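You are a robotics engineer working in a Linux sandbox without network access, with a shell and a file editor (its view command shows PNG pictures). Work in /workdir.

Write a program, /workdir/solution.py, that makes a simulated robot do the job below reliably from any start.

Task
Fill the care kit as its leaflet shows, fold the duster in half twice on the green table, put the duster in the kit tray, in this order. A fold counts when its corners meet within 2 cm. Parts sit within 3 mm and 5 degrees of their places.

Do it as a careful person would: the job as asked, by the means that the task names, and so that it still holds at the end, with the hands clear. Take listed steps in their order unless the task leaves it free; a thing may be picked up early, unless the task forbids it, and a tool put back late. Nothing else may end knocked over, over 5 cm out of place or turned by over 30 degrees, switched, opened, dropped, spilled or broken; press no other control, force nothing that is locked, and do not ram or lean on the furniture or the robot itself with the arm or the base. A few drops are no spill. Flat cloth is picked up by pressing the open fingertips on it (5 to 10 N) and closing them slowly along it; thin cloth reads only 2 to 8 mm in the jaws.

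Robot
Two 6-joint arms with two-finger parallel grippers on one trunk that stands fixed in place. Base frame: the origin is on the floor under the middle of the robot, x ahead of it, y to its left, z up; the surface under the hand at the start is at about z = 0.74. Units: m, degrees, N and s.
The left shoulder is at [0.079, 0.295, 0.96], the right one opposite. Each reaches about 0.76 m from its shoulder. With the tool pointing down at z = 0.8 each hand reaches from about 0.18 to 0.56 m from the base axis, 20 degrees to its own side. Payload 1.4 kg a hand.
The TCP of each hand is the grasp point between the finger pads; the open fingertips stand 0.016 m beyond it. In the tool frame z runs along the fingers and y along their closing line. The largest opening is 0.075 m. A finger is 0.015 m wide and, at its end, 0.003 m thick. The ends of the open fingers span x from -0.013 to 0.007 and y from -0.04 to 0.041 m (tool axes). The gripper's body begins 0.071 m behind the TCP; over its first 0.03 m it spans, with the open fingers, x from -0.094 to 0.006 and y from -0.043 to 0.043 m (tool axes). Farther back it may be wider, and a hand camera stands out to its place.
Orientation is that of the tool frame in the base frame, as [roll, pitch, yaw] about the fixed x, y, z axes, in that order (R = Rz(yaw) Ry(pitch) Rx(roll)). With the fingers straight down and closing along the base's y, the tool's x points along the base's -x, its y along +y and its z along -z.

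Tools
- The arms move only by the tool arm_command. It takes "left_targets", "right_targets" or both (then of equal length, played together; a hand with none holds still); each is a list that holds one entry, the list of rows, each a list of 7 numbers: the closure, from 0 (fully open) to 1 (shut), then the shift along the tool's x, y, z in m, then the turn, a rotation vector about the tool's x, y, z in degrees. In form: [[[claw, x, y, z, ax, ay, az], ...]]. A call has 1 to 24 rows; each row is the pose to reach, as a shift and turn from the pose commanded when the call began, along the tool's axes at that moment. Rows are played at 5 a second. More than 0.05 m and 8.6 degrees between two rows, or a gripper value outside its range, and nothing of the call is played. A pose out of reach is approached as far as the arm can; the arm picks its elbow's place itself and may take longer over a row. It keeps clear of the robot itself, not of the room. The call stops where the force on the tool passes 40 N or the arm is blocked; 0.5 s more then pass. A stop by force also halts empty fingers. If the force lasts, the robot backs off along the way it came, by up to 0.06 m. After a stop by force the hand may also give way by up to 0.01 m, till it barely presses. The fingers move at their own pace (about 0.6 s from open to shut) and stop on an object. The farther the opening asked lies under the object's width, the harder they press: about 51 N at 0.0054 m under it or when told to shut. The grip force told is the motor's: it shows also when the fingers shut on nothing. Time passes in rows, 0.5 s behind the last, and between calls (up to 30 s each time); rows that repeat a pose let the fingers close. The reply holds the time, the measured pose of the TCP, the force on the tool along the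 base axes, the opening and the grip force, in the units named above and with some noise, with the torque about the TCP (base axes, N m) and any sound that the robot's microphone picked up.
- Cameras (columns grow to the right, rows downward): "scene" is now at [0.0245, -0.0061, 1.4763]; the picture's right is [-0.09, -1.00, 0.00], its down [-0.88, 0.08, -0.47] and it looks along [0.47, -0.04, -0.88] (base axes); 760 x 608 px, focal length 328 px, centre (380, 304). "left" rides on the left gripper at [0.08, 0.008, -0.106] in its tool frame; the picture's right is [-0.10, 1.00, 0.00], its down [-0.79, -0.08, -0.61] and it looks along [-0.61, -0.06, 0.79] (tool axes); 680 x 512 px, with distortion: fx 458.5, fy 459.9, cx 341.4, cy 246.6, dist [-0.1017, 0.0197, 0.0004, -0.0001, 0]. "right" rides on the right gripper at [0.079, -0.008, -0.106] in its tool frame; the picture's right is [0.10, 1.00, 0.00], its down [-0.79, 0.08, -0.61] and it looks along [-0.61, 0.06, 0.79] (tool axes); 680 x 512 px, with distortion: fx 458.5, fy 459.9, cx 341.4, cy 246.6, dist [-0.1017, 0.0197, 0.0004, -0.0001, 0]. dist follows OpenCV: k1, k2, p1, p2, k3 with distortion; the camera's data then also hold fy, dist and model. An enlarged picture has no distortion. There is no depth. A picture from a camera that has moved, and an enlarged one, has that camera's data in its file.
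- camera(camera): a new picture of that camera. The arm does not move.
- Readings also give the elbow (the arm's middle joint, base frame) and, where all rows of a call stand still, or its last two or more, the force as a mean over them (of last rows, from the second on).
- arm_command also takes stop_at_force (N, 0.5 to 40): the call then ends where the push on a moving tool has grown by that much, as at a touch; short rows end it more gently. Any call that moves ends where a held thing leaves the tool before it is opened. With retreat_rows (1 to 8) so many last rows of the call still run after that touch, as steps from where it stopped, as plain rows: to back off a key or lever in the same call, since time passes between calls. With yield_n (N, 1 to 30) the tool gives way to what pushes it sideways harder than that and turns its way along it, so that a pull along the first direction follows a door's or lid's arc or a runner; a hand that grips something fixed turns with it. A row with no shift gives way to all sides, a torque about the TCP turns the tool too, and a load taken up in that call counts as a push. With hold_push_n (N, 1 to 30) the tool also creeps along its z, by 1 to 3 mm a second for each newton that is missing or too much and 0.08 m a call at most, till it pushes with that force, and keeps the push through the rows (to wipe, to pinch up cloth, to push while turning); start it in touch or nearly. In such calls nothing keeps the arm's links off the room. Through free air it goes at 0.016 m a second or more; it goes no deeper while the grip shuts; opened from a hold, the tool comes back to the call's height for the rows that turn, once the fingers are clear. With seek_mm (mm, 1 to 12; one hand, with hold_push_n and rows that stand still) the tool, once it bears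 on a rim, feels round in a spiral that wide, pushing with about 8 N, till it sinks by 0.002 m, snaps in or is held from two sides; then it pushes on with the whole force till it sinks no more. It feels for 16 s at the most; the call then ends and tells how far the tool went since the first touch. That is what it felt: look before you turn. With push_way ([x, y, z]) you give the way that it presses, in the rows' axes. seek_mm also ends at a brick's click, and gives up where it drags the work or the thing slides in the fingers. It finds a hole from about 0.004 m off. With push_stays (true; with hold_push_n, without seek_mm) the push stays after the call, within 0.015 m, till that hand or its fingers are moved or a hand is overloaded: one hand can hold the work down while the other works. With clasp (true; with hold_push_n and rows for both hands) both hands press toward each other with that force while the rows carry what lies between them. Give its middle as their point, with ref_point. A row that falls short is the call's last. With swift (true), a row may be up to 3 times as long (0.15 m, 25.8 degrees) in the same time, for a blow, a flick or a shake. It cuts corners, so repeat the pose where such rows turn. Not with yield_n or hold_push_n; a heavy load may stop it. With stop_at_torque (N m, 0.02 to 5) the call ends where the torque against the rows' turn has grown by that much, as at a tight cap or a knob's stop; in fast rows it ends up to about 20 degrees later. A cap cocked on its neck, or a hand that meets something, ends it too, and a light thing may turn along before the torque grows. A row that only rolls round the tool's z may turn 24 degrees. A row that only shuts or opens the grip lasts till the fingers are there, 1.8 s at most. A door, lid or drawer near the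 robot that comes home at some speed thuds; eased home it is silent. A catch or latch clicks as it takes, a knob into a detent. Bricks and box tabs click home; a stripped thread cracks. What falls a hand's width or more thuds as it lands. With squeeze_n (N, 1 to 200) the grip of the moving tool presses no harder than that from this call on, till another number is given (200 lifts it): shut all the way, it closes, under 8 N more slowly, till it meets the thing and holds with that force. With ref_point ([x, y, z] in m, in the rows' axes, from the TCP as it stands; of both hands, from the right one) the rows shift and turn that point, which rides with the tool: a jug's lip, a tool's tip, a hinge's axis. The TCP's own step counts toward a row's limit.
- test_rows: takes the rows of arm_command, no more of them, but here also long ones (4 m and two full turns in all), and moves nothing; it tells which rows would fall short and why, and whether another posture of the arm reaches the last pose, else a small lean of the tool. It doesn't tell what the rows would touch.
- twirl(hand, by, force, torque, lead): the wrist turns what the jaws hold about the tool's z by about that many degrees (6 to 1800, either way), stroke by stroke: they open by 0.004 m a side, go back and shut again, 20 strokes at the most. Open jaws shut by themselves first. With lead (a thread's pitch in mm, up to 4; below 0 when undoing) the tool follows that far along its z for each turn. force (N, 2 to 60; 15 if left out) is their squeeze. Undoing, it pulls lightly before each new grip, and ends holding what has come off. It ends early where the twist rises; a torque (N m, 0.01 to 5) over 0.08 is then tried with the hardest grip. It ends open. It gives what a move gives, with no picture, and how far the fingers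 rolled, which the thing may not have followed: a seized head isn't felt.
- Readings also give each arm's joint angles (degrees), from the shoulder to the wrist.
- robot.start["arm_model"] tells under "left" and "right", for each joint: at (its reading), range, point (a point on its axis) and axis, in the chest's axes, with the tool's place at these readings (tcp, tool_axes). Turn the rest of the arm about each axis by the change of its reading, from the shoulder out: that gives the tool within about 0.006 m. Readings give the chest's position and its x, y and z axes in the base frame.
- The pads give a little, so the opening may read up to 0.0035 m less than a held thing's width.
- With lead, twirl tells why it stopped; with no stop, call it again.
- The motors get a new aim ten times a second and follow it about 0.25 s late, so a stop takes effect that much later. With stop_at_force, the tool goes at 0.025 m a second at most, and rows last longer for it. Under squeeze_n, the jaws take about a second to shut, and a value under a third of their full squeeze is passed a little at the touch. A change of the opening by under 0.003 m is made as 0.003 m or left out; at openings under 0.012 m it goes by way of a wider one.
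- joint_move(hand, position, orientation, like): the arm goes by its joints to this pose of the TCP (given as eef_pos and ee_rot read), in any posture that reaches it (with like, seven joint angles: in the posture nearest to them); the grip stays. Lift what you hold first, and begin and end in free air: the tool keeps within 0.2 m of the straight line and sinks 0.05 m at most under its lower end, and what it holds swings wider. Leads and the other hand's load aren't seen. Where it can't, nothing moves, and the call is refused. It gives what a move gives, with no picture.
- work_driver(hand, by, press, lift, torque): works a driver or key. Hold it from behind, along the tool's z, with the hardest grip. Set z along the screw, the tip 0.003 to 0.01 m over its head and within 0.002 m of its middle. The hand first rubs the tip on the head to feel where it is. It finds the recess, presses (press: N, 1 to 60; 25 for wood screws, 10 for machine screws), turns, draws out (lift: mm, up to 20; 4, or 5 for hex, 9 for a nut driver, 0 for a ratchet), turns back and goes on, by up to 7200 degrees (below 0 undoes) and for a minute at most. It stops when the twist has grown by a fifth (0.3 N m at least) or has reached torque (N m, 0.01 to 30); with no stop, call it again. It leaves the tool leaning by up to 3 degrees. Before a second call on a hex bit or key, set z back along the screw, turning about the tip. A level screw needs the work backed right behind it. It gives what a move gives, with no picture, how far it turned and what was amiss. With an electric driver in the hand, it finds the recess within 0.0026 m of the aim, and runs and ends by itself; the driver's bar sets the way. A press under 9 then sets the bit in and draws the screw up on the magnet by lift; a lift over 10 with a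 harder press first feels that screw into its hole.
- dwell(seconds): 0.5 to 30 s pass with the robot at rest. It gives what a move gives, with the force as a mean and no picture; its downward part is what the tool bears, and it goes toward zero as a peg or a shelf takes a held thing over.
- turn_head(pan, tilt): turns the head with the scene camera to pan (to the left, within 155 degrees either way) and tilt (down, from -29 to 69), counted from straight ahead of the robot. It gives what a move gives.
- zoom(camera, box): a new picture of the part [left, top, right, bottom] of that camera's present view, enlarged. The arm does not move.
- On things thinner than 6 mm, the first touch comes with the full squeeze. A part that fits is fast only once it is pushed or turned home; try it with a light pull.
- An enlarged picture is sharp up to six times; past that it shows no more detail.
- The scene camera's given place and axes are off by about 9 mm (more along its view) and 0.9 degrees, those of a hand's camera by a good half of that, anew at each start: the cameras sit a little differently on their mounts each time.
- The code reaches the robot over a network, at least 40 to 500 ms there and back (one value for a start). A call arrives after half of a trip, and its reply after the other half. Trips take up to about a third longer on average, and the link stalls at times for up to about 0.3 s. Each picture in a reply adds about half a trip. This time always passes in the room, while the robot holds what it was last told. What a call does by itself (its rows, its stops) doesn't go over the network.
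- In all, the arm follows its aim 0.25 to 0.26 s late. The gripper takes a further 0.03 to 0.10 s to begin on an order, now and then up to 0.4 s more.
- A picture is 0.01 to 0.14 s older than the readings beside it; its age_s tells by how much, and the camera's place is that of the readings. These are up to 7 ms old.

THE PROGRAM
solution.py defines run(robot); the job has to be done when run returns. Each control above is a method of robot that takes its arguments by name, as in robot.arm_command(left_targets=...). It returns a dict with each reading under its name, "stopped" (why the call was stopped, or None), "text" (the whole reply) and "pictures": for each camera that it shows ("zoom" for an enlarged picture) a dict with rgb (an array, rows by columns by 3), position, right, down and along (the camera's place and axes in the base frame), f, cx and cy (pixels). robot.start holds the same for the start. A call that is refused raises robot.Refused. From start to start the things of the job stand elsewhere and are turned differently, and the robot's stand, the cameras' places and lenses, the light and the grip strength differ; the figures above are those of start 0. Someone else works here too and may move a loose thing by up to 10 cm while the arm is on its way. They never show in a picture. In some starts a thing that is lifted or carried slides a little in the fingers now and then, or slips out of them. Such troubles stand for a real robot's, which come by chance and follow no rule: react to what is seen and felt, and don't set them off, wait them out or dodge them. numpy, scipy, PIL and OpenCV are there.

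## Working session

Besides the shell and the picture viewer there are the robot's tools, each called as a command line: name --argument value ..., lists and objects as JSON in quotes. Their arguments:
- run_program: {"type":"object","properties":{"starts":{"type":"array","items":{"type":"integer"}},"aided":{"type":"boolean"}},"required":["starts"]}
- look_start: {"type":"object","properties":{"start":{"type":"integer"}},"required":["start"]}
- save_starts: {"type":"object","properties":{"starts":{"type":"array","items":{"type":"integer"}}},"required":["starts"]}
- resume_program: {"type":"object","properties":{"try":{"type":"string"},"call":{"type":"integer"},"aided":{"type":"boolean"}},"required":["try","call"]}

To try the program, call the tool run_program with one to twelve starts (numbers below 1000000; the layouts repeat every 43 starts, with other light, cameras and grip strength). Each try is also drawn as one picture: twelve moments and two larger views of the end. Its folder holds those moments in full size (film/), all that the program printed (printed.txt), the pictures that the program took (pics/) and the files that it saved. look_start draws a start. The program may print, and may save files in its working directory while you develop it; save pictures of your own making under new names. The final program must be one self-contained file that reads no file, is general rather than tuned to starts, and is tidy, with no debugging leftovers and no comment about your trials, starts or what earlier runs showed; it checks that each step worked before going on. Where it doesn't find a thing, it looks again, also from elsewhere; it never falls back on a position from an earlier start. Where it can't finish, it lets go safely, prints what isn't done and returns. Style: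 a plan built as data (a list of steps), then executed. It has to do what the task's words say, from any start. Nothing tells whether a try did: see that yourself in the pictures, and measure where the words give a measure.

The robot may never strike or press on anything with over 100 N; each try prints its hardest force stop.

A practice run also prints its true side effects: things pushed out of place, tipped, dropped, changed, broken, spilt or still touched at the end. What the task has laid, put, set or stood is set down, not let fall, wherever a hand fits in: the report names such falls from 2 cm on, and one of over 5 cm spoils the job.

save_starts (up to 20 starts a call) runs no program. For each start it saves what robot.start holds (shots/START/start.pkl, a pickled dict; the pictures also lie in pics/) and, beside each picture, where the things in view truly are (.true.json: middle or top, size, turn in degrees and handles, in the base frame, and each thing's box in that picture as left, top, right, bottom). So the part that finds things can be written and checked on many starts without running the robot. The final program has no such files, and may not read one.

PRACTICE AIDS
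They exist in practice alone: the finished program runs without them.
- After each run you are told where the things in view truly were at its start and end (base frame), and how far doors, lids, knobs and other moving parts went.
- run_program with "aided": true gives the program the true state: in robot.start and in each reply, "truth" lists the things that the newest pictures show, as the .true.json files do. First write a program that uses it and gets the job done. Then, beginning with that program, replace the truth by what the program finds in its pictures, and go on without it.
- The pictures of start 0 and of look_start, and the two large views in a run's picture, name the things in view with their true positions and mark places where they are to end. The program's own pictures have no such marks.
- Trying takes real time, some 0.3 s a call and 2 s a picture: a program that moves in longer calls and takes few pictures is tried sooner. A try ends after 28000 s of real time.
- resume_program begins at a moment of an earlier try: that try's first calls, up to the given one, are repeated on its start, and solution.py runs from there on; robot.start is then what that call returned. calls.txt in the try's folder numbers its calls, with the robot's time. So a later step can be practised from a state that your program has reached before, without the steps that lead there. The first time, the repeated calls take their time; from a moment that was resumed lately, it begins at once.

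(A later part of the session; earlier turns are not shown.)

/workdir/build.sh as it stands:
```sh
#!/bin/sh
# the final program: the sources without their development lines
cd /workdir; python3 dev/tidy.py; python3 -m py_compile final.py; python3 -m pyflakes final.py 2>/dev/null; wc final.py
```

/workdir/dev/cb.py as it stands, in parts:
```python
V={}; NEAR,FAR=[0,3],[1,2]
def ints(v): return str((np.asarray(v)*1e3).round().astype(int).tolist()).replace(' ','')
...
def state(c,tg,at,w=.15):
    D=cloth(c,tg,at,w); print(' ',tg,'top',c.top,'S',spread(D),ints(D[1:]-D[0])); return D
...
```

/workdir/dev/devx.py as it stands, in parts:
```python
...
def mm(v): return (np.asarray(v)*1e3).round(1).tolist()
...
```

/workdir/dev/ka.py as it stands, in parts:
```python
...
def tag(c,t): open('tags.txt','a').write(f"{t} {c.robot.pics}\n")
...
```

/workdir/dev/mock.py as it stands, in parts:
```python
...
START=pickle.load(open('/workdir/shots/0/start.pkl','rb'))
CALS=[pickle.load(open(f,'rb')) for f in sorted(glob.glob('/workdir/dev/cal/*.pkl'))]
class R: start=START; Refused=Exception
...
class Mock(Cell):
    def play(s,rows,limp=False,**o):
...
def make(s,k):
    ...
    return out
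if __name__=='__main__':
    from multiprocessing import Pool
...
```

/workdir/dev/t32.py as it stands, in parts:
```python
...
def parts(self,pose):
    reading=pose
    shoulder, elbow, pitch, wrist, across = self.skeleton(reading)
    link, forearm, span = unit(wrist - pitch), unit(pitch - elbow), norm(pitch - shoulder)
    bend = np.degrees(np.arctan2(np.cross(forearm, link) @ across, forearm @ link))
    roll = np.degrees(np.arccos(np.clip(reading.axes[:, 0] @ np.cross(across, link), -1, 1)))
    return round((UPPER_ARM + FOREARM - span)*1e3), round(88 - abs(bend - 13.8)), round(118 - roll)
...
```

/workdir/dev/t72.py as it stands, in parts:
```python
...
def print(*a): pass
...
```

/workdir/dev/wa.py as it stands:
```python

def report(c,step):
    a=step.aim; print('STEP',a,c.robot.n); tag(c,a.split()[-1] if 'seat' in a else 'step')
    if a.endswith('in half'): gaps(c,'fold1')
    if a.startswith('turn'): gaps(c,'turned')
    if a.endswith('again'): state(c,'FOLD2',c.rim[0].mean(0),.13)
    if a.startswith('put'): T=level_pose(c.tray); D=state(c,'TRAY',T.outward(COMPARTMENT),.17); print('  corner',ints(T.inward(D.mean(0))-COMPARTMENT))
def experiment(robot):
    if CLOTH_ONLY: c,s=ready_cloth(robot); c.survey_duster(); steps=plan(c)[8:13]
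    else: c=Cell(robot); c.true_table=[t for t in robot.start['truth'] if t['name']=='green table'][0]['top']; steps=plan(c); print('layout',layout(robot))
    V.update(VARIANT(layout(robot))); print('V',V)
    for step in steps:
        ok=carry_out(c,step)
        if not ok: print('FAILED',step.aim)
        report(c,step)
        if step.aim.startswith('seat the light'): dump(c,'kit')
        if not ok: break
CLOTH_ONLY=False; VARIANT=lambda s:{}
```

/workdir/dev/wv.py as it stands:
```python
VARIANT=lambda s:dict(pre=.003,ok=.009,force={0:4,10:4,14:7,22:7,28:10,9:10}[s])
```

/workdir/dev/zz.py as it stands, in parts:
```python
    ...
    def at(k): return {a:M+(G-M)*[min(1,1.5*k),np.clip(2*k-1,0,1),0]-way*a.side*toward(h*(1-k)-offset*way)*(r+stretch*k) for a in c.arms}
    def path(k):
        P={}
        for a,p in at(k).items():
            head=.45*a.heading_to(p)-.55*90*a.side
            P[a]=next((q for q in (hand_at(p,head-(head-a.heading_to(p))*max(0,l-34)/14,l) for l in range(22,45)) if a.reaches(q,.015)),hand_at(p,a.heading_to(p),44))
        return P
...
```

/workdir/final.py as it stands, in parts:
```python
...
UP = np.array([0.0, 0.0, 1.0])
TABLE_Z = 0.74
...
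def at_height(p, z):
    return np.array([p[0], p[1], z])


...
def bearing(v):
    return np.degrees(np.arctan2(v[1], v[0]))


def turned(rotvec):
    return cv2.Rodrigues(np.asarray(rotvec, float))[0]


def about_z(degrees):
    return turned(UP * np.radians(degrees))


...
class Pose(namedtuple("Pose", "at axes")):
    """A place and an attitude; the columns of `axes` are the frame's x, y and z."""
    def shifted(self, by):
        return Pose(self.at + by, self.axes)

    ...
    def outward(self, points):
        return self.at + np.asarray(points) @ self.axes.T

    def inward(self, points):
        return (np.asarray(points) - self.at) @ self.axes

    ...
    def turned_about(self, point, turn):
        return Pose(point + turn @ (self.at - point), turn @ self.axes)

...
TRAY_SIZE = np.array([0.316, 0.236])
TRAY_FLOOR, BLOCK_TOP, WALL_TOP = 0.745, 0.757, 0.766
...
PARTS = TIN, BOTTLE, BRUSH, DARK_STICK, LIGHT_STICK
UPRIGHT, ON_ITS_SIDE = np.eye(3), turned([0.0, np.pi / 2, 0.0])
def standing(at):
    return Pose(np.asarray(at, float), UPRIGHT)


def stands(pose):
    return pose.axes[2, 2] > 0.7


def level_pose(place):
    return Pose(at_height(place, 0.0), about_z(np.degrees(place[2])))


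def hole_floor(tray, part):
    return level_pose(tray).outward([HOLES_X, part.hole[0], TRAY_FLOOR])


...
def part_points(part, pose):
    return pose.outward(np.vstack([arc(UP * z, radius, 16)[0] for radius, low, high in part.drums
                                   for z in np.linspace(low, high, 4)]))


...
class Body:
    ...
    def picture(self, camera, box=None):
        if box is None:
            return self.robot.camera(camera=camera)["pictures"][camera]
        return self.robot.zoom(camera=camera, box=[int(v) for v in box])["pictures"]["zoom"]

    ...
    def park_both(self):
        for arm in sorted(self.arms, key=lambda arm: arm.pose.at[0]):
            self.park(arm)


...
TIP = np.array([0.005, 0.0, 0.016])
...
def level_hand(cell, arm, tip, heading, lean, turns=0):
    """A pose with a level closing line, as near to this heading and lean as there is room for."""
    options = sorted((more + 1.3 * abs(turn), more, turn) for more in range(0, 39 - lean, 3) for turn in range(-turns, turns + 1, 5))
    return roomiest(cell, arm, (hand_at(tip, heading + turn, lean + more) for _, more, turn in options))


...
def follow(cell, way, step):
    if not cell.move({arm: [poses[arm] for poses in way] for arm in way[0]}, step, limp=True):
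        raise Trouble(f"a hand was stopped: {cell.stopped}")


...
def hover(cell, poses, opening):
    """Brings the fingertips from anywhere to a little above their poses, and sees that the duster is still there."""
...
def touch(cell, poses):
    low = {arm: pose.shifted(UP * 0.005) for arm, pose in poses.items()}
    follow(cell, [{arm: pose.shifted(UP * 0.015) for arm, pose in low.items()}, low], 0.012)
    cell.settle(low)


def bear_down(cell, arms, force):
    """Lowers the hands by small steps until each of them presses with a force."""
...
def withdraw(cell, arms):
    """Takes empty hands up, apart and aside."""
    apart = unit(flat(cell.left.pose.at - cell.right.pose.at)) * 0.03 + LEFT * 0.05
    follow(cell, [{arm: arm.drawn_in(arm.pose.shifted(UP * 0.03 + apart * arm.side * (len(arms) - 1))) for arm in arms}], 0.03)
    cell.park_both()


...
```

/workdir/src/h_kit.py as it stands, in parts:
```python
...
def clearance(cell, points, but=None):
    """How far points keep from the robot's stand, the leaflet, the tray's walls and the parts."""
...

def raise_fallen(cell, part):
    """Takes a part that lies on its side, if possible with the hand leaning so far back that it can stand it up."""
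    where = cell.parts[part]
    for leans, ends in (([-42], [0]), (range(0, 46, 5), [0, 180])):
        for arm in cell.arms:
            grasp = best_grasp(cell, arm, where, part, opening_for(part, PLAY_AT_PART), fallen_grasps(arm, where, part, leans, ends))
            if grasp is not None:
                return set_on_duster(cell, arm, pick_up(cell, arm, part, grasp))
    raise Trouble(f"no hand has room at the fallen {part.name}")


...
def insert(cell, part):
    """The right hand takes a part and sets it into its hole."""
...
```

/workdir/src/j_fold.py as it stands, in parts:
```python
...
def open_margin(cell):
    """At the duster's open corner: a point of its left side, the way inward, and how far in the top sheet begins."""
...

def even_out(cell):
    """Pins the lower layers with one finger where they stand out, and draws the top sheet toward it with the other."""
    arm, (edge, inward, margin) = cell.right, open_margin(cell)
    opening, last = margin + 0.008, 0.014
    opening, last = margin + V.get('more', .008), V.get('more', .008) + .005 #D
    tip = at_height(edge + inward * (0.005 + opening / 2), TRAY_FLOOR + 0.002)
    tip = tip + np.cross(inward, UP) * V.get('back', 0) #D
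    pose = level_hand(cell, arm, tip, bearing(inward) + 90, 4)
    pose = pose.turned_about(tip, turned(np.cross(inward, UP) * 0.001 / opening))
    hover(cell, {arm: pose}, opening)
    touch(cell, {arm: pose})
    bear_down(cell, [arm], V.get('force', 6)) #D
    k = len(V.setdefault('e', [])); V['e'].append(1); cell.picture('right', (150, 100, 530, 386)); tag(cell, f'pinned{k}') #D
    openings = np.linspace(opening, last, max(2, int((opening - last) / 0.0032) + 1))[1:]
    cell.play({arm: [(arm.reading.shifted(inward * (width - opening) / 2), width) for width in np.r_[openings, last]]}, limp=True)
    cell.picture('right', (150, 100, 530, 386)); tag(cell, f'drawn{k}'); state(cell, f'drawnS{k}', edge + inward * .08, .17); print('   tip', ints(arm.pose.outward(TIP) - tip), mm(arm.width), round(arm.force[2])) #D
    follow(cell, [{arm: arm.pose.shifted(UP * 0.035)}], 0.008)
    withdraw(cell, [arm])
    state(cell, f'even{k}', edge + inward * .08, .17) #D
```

```bash
cd /workdir && python3 - <<'E'
p='src/j_fold.py'
s=open(p).read()
i=s.index('def even_out(')
s=s[:i]+'''def even_out(cell):
    """Pins the lower layers with one finger where they stand out, and draws the top sheet up to it with the other."""
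    arm, (edge, inward, margin) = cell.right, open_margin(cell)
    stroke, beyond = min(margin - 0.004, 0.02), 0.013
    opening = stroke + beyond
    tip = at_height(edge + inward * (margin + beyond - opening / 2), TRAY_FLOOR + 0.002)
    pose = level_hand(cell, arm, tip, bearing(inward) + 90, 4).turned_about(tip, turned(np.cross(inward, UP) * 0.003 / opening))
    pose = level_hand(cell, arm, tip, bearing(inward) + 90, 4).turned_about(tip, turned(np.cross(inward, UP) * V.get('rise', .003) / opening)) #D
    hover(cell, {arm: pose}, opening)
    touch(cell, {arm: pose})
    bear_down(cell, [arm], 6)
    k = len(V.setdefault('e', [])); V['e'].append(1); cell.picture('right', (150, 100, 530, 386)); tag(cell, f'pinned{k}') #D
    drawn = np.r_[np.linspace(0, stroke, max(2, int(stroke / 0.0032) + 1))[1:], stroke]
    cell.play({arm: [(arm.reading.shifted(-inward * way * 0.6), opening - way) for way in drawn]}, limp=True)
    cell.picture('right', (150, 100, 530, 386)); tag(cell, f'drawn{k}'); state(cell, f'drawnS{k}', edge + inward * .08, .17); print('   tip', ints(arm.pose.outward(TIP) - tip), mm(arm.width), round(arm.force[2])) #D
    follow(cell, [{arm: arm.pose.shifted(UP * 0.035)}], 0.008)
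    withdraw(cell, [arm])
    state(cell, f'even{k}', edge + inward * .08, .17) #D
'''
open(p,'w').write(s)
E
./build.sh
cat > dev/mock2.py <<'E'
import sys; sys.path.insert(0,'/workdir/dev')
from mock import *
def job2(n):
    rng=np.random.default_rng(n); s=int(rng.integers(43)); c,T=make(s,n); part=PARTS[1+n%4]
    if c is None or part not in c.parts: return 'skip'
    for p in PARTS[:PARTS.index(part)]: c.parts[p]=standing(hole_floor(c.tray,p))
    a=c.parts.pop(part).at; b=hole_floor(c.tray,part); m=np.array([.38,0,TABLE_Z])
    for _ in range(99):
        k=rng.random(); at=(a+(m-a)*k if n%8<4 else m+(b-(.06,0,0)-m)*k)+np.r_[rng.normal(0,.02,2),0]; L=level_pose(c.tray).inward(at)
        z=TRAY_FLOOR if (abs(L[:2])<TRAY_SIZE/2).all() else TABLE_Z
        pose=Pose(at_height(at,z+part.drums[0][0]),about_z(rng.uniform(0,360))@ON_ITS_SIDE); P=part_points(part,pose); Q=level_pose(c.tray).inward(P)
        inside=((abs(Q[:,1])<.11)&(Q[:,0]>-.15)&(Q[:,0]<.068)).all()
        if inside and z==TRAY_FLOOR or clearance(c,P)>0: break
    c.parts[part]=pose; c.cur=part; c.looks=[]; c.rests=[]; msg=''
    for i in range(4):
        try: G['raise_fallen'](c,part)
        except Trouble as t: msg=str(t); break
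        c.park_both()
        if stands(c.parts[part]): break
    return f"{n} L{s} {part.name} {at[:2].round(2)} {'tray' if z>TABLE_Z else ''} turn {round(bearing(pose.axes[:,2]))} looks {max(c.looks,default=0)} rests {[int(r) for r in c.rests]} {c.worst.get('lee',[0])[0]} {c.worst.get('clr',[0])[0]} {msg}"
if __name__=='__main__':
    for n in range(int(sys.argv[1])): print(job2(n),flush=True)
E
echo "VARIANT=lambda s:dict(pre=.002,ok=.011,rise={0:.002,10:.003,14:.003,22:.0045,28:.0045,9:.003}[s])" > dev/wv.py && ./mk.sh dev/ka.py dev/cb.py dev/wa.py dev/wc.py dev/wv.py
(nice -n 19 python3 dev/mock2.py 48 > /tmp/m2.txt 2>&1; sed -i 's/Pool(6)/Pool(1)/' dev/mock.py; nice -n 19 python3 dev/mock.py > /tmp/m1.txt 2>&1) > /dev/null 2>&1 &
```

```text
 1890 11283 92767 final.py
```

run_program --starts '[0,10,14,22,28,9]' --aided true

```text
start 0: the program ran to its end; ended at 237 s after 198 calls; force stops 0; side effects: none; picture: runs/127_start0/film.png
truly, at the start (base frame, m): polish tin middle [0.356, 0.335, 0.755], turned 120.0 degrees; oil bottle middle [0.445, 0.283, 0.779], turned 68.0 degrees; buffing brush middle [0.637, 0.288, 0.759], turned 42.0 degrees; filler stick middle [0.701, 0.227, 0.765], turned -64.0 degrees; filler stick middle [0.264, 0.264, 0.765], turned -78.0 degrees; duster middle [0.423, 0.032, 0.74], its own corners [[0.253, 0.196, 0.741], [0.262, -0.128, 0.741], [0.585, -0.125, 0.741], [0.576, 0.198, 0.741]], 100% lying open; green table top [0.535, -0.02, 0.74], turned -90.0 degrees; kit tray top [0.389, -0.286, 0.745], turned -90.0 degrees; kit tray middle [0.43, -0.286, 0.753], turned -90.0 degrees
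truly, at the end (base frame, m): polish tin middle [0.356, 0.335, 0.755], turned 120.0 degrees; oil bottle middle [0.445, 0.283, 0.779], turned 68.0 degrees; buffing brush middle [0.637, 0.288, 0.759], turned 42.0 degrees; filler stick middle [0.701, 0.227, 0.765], turned -64.0 degrees; filler stick middle [0.264, 0.264, 0.765], turned -78.0 degrees; duster middle [0.381, -0.28, 0.75], its own corners [[0.458, -0.208, 0.75], [0.456, -0.201, 0.746], [0.46, -0.208, 0.746], [0.458, -0.211, 0.749]], 25% lying open; green table top [0.535, -0.02, 0.74], turned -90.0 degrees; kit tray top [0.389, -0.286, 0.745], turned -90.0 degrees

start 10: the program ran to its end; ended at 257 s after 194 calls; force stops 0; side effects: none; picture: runs/127_start10/film.png
truly, at the start (base frame, m): polish tin middle [0.428, 0.342, 0.755], turned -80.0 degrees; oil bottle middle [0.648, 0.422, 0.779], turned -50.0 degrees; buffing brush middle [0.514, 0.308, 0.759], turned -131.0 degrees; filler stick middle [0.561, 0.388, 0.765], turned 73.0 degrees; filler stick middle [0.338, 0.396, 0.765], turned 82.0 degrees; duster middle [0.489, 0.084, 0.74], its own corners [[0.312, 0.242, 0.741], [0.333, -0.081, 0.741], [0.655, -0.067, 0.741], [0.635, 0.256, 0.741]], 100% lying open; green table top [0.585, 0.03, 0.74], turned -90.0 degrees; kit tray top [0.439, -0.236, 0.745], turned -90.0 degrees; kit tray middle [0.48, -0.236, 0.753], turned -90.0 degrees
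truly, at the end (base frame, m): polish tin middle [0.428, 0.342, 0.755], turned -80.0 degrees; oil bottle middle [0.648, 0.422, 0.779], turned -50.0 degrees; buffing brush middle [0.514, 0.308, 0.759], turned -131.0 degrees; filler stick middle [0.561, 0.388, 0.765], turned 73.0 degrees; filler stick middle [0.338, 0.396, 0.765], turned 82.0 degrees; duster middle [0.431, -0.235, 0.75], its own corners [[0.514, -0.168, 0.752], [0.507, -0.158, 0.746], [0.509, -0.16, 0.746], [0.503, -0.171, 0.749]], 26% lying open; green table top [0.585, 0.03, 0.74], turned -90.0 degrees; kit tray top [0.439, -0.236, 0.745], turned -90.0 degrees

start 14: the program ran to its end; ended at 284 s after 215 calls; force stops 0; side effects: none; picture: runs/127_start14/film.png
truly, at the start (base frame, m): polish tin middle [0.423, 0.418, 0.755], turned 28.0 degrees; oil bottle middle [0.679, 0.383, 0.779], turned -144.0 degrees; buffing brush middle [0.544, 0.39, 0.759], turned 39.0 degrees; filler stick middle [0.738, 0.304, 0.765], turned 170.0 degrees; filler stick middle [0.523, 0.318, 0.765], turned 159.0 degrees; duster middle [0.537, 0.109, 0.74], its own corners [[0.358, 0.264, 0.741], [0.383, -0.058, 0.741], [0.705, -0.04, 0.741], [0.68, 0.282, 0.741]], 100% lying open; green table top [0.635, 0.03, 0.74], turned -90.0 degrees; kit tray top [0.489, -0.236, 0.745], turned -90.0 degrees; kit tray middle [0.53, -0.236, 0.753], turned -90.0 degrees
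truly, at the end (base frame, m): polish tin middle [0.423, 0.418, 0.755], turned 28.0 degrees; oil bottle middle [0.679, 0.383, 0.779], turned -144.0 degrees; buffing brush middle [0.544, 0.39, 0.759], turned 39.0 degrees; filler stick middle [0.738, 0.304, 0.765], turned 170.0 degrees; filler stick middle [0.523, 0.318, 0.765], turned 159.0 degrees; duster middle [0.466, -0.214, 0.756], its own corners [[0.569, -0.267, 0.746], [0.43, -0.06, 0.757], [0.434, -0.061, 0.756], [0.56, -0.226, 0.746]], 34% lying open; green table top [0.635, 0.03, 0.74], turned -90.0 degrees; kit tray top [0.489, -0.236, 0.745], turned -90.0 degrees

start 22: the program ran to its end; ended at 262 s after 215 calls; force stops 0; side effects: none; picture: runs/127_start22/film.png
truly, at the start (base frame, m): polish tin middle [0.339, 0.359, 0.755], turned -154.0 degrees; oil bottle middle [0.567, 0.349, 0.779], turned 108.0 degrees; buffing brush middle [0.57, 0.228, 0.759], turned -84.0 degrees; filler stick middle [0.458, 0.405, 0.765], turned 178.0 degrees; filler stick middle [0.417, 0.304, 0.765], turned 162.0 degrees; duster middle [0.378, 0.077, 0.74], its own corners [[0.201, 0.235, 0.741], [0.221, -0.088, 0.741], [0.544, -0.074, 0.741], [0.524, 0.248, 0.741]], 100% lying open; green table top [0.485, 0.03, 0.74], turned -90.0 degrees; kit tray top [0.339, -0.236, 0.745], turned -90.0 degrees; kit tray middle [0.38, -0.236, 0.753], turned -90.0 degrees; care kit leaflet middle [0.682, -0.091, 0.873], turned -87.0 degrees
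truly, at the end (base frame, m): polish tin middle [0.339, 0.359, 0.755], turned -154.0 degrees; oil bottle middle [0.567, 0.349, 0.779], turned 108.0 degrees; buffing brush middle [0.57, 0.228, 0.759], turned -84.0 degrees; filler stick middle [0.458, 0.405, 0.765], turned 178.0 degrees; filler stick middle [0.417, 0.304, 0.765], turned 162.0 degrees; duster middle [0.331, -0.225, 0.751], its own corners [[0.426, -0.181, 0.756], [0.416, -0.162, 0.746], [0.419, -0.162, 0.747], [0.42, -0.185, 0.753]], 26% lying open; green table top [0.485, 0.03, 0.74], turned -90.0 degrees; kit tray top [0.339, -0.236, 0.745], turned -90.0 degrees

start 28: the program ran to its end; ended at 267 s after 215 calls; force stops 0; side effects: none; picture: runs/127_start28/film.png
truly, at the start (base frame, m): polish tin middle [0.632, 0.287, 0.755], turned 166.0 degrees; oil bottle middle [0.336, 0.251, 0.779], turned -75.0 degrees; buffing brush middle [0.282, 0.401, 0.759], turned -177.0 degrees; filler stick middle [0.551, 0.331, 0.765], turned 133.0 degrees; filler stick middle [0.334, 0.373, 0.765], turned -18.0 degrees; duster middle [0.435, 0.049, 0.74], its own corners [[0.238, 0.181, 0.741], [0.303, -0.136, 0.741], [0.621, -0.077, 0.741], [0.556, 0.239, 0.741]], 100% lying open; green table top [0.535, -0.02, 0.74], turned -90.0 degrees; kit tray top [0.389, -0.286, 0.745], turned -90.0 degrees; kit tray middle [0.43, -0.286, 0.753], turned -90.0 degrees
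truly, at the end (base frame, m): polish tin middle [0.632, 0.287, 0.755], turned 166.0 degrees; oil bottle middle [0.336, 0.251, 0.779], turned -75.0 degrees; buffing brush middle [0.282, 0.401, 0.759], turned -177.0 degrees; filler stick middle [0.551, 0.331, 0.765], turned 133.0 degrees; filler stick middle [0.334, 0.373, 0.765], turned -18.0 degrees; duster middle [0.381, -0.276, 0.75], its own corners [[0.471, -0.214, 0.747], [0.458, -0.196, 0.746], [0.464, -0.216, 0.746], [0.465, -0.223, 0.747]], 26% lying open; green table top [0.535, -0.02, 0.74], turned -90.0 degrees; kit tray top [0.389, -0.286, 0.745], turned -90.0 degrees

start 9: the program ran to its end; ended at 278 s after 200 calls; force stops 0; side effects: none; picture: runs/127_start9/film.png
truly, at the start (base frame, m): polish tin middle [0.685, 0.394, 0.755], turned -11.0 degrees; oil bottle middle [0.376, 0.381, 0.779], turned -39.0 degrees; buffing brush middle [0.436, 0.351, 0.759], turned -90.0 degrees; filler stick middle [0.611, 0.43, 0.765], turned 170.0 degrees; filler stick middle [0.433, 0.45, 0.765], turned 130.0 degrees; duster middle [0.51, 0.149, 0.74], its own corners [[0.331, 0.304, 0.741], [0.356, -0.019, 0.741], [0.679, 0.001, 0.741], [0.653, 0.323, 0.741]], 100% lying open; green table top [0.585, 0.08, 0.74], turned -90.0 degrees; kit tray top [0.439, -0.186, 0.745], turned -90.0 degrees; kit tray middle [0.48, -0.186, 0.753], turned -90.0 degrees
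truly, at the end (base frame, m): polish tin middle [0.685, 0.394, 0.755], turned -11.0 degrees; oil bottle middle [0.376, 0.381, 0.779], turned -39.0 degrees; buffing brush middle [0.436, 0.351, 0.759], turned -90.0 degrees; filler stick middle [0.611, 0.43, 0.765], turned 170.0 degrees; filler stick middle [0.433, 0.45, 0.765], turned 130.0 degrees; duster middle [0.406, 0.076, 0.746], its own corners [[0.499, 0.117, 0.741], [0.455, 0.179, 0.741], [0.458, 0.179, 0.741], [0.467, 0.15, 0.743]], 27% lying open; green table top [0.585, 0.08, 0.74], turned -90.0 degrees; kit tray top [0.439, -0.186, 0.745], turned -90.0 degrees
```

```bash
cd /workdir; for f in runs/127_*/log.txt; do echo "== $f"; grep -hE "^V |FOLD2 top|nipped|nip |TRAY top|margin|drawnS|even[0-9]|   tip|Trouble|FAILED|tight" $f; done; cat /tmp/m2.txt | tail -20; tail -50 /tmp/m1.txt
```

```text
== runs/127_start0/log.txt
V {'pre': 0.002, 'ok': 0.011, 'rise': 0.002}
  FOLD2 top 25 S 8.9 [[5,0,-3],[8,0,-2],[8,-4,0]]
  nipped top 33 S 15.4 [[0,14,-3],[3,15,-2],[3,10,0]]
   nip 0.25 2.7 52
  TRAY top 38 S 22.0 [[-3,21,-6],[0,14,-6],[-1,6,-3]]
   margin 23.0
  drawnS0 top 35 S 10.7 [[-5,9,-3],[-1,2,-2],[-2,0,-1]]
   tip [-1,6,-2] 12.0 5
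  even0 top 35 S 10.6 [[-2,7,-4],[2,0,-4],[0,-3,-1]]
   margin 7.5
== runs/127_start10/log.txt
V {'pre': 0.002, 'ok': 0.011, 'rise': 0.003}
  FOLD2 top 24 S 15.3 [[4,-3,-3],[5,-4,-3],[-2,-15,2]]
  nipped top 33 S 19.7 [[-8,18,-1],[-7,17,-1],[-14,6,3]]
   nip 0.49 2.6 58
  TRAY top 31 S 18.6 [[-7,17,-3],[-6,15,-3],[-12,3,1]]
   margin 15.5
  drawnS0 top 27 S 13.3 [[-8,7,-7],[-6,5,-7],[-12,-3,-5]]
   tip [-1,4,-2] 11.5 2
  even0 top 27 S 13.9 [[-7,10,-6],[-5,8,-6],[-11,-3,-3]]
   margin 8.0
== runs/127_start14/log.txt
V {'pre': 0.002, 'ok': 0.011, 'rise': 0.003}
  FOLD2 top 25 S 13.0 [[3,4,-4],[10,4,-3],[5,-8,-2]]
  nipped top 35 S 37.8 [[-14,35,-3],[-7,35,-3],[-10,21,-1]]
   nip 0.45 1.9 56
FAILED put the duster in the kit tray
  TRAY top 50 S 249.6 [[-139,207,11],[-135,206,10],[-9,41,0]]
== runs/127_start22/log.txt
V {'pre': 0.002, 'ok': 0.011, 'rise': 0.0045}
  FOLD2 top 40 S 26.9 [[-6,10,-13],[-4,10,-12],[-5,-14,-1]]
  nipped top 43 S 35.2 [[-17,30,-7],[-15,30,-6],[-11,7,2]]
   nip 0.22 2.6 25
  TRAY top 51 S 41.0 [[-10,39,-7],[-7,40,-6],[-9,11,3]]
   margin 31.5
  drawnS0 top 50 S 27.5 [[-12,24,-6],[-9,25,-5],[-7,5,-3]]
   tip [2,6,-1] 11.9 6
  even0 top 50 S 30.8 [[-10,28,-8],[-7,29,-7],[-6,5,-1]]
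   margin 23.0
  drawnS1 top 50 S 21.8 [[-13,16,-7],[-9,16,-5],[-7,-4,-2]]
   tip [2,8,-1] 11.9 3
  even1 top 50 S 24.4 [[-10,19,-10],[-7,19,-9],[-6,-4,-3]]
   margin 14.0
FAILED even out the duster's corners
== runs/127_start28/log.txt
V {'pre': 0.002, 'ok': 0.011, 'rise': 0.0045}
  FOLD2 top 27 S 9.4 [[1,-1,-2],[4,-2,-2],[5,-8,0]]
  nipped top 28 S 18.1 [[-6,17,-2],[-4,15,-2],[-3,9,0]]
   nip 0.03 3.2 60
  TRAY top 31 S 37.4 [[-10,36,-2],[-6,13,-2],[-5,5,0]]
   margin 37.0
  drawnS0 top 27 S 27.9 [[-14,24,-3],[-9,7,-3],[-8,0,-2]]
   tip [0,7,-2] 12.0 4
  even0 top 27 S 30.0 [[-13,27,-2],[-8,6,-1],[-7,-1,-1]]
   margin 25.0
  drawnS1 top 27 S 24.8 [[-13,14,-4],[-8,-3,-4],[-7,-10,-2]]
   tip [1,7,-2] 12.1 2
  even1 top 27 S 27.9 [[-13,18,-1],[-7,-2,-1],[-6,-9,0]]
   margin 16.5
FAILED even out the duster's corners
== runs/127_start9/log.txt
V {'pre': 0.002, 'ok': 0.011, 'rise': 0.003}
  FOLD2 top 25 S 11.4 [[-2,3,-3],[1,1,-3],[3,-7,-1]]
  nipped top 34 S 41.6 [[-19,37,-2],[-16,37,-2],[-13,16,-1]]
   nip 0.84 1.9 58
Trouble on the way to put the duster in the kit tray: the fingers did not catch all layers of the duster.
  nipped top 39 S 74.2 [[-35,66,0],[-31,65,0],[-20,33,2]]
   nip 0.69 2.1 58
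Trouble on the way to put the duster in the kit tray: the fingers did not catch all layers of the duster.
Trouble on the way to put the duster in the kit tray: the duster does not lie as this step needs it.
Trouble on the way to put the duster in the kit tray: the duster does not lie as this step needs it.
FAILED put the duster in the kit tray
  TRAY top 34 S 76.0 [[-45,61,0],[-42,61,0],[-32,33,2]]
28 L28 oil bottle [ 0.41 -0.11]  turn -168 looks 26 rests [0, 0, 0, 0] 0.011 0.014 
29 L40 buffing brush [ 0.43 -0.19]  turn 47 looks 22 rests [0, 0, 0, 0] 0.019 0.014 
30 L4 dark filler stick [ 0.41 -0.11] tray turn -78 looks 0 rests [] 0 0 no hand has room at the fallen dark filler stick
31 L23 light filler stick [ 0.4  -0.05]  turn -116 looks 24 rests [0, 0, 0, 0] 0.011 0.086 
32 L37 oil bottle [0.39 0.17]  turn -113 looks 22 rests [1] 0.017 0.013 
33 L37 buffing brush [0.37 0.18]  turn -148 looks 19 rests [1] -0.007 0.001 
34 L2 dark filler stick [0.42 0.05]  turn 174 looks 24 rests [0, 0, 0, 0] 0.024 0.039 
35 L4 light filler stick [0.58 0.2 ]  turn 35 looks 26 rests [0, 0, 0, 0] 0.011 0.012 
36 L16 oil bottle [ 0.41 -0.11]  turn 89 looks 27 rests [0, 0, 0, 0] 0.012 0.029 
37 L6 buffing brush [ 0.37 -0.01]  turn 88 looks 22 rests [0, 0, 0, 0] 0.026 0.074 
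38 L10 dark filler stick [ 0.43 -0.07]  turn -24 looks 24 rests [0, 0, 0, 0] 0.011 0.003 
39 L42 light filler stick [ 0.49 -0.17] tray turn -151 looks 0 rests [] 0 0 no hand has room at the fallen light filler stick
40 L24 oil bottle [0.39 0.12]  turn -111 looks 20 rests [1] 0.01 0.013 
41 L28 buffing brush [0.36 0.1 ]  turn -54 looks 19 rests [1] 0.018 0.001 
42 L3 dark filler stick [0.49 0.16]  turn 34 looks 24 rests [0, 0, 0, 0] 0.021 0.073 
43 L21 light filler stick [0.41 0.38]  turn -149 looks 24 rests [0, 0, 0, 0] 0.026 0.053 
44 L28 oil bottle [ 0.41 -0.05]  turn 58 looks 22 rests [1] 0.011 0.013 
45 L39 buffing brush [ 0.46 -0.1 ] tray turn -176 looks 22 rests [0, 0, 0, 0] 0.002 -0.01 
46 L21 dark filler stick [ 0.38 -0.01]  turn -24 looks 24 rests [0, 0, 0, 0] 0.024 0.013 
47 L4 light filler stick [ 0.42 -0.25] tray turn -12 looks 0 rests [] 0 0 no hand has room at the fallen light filler stick
```

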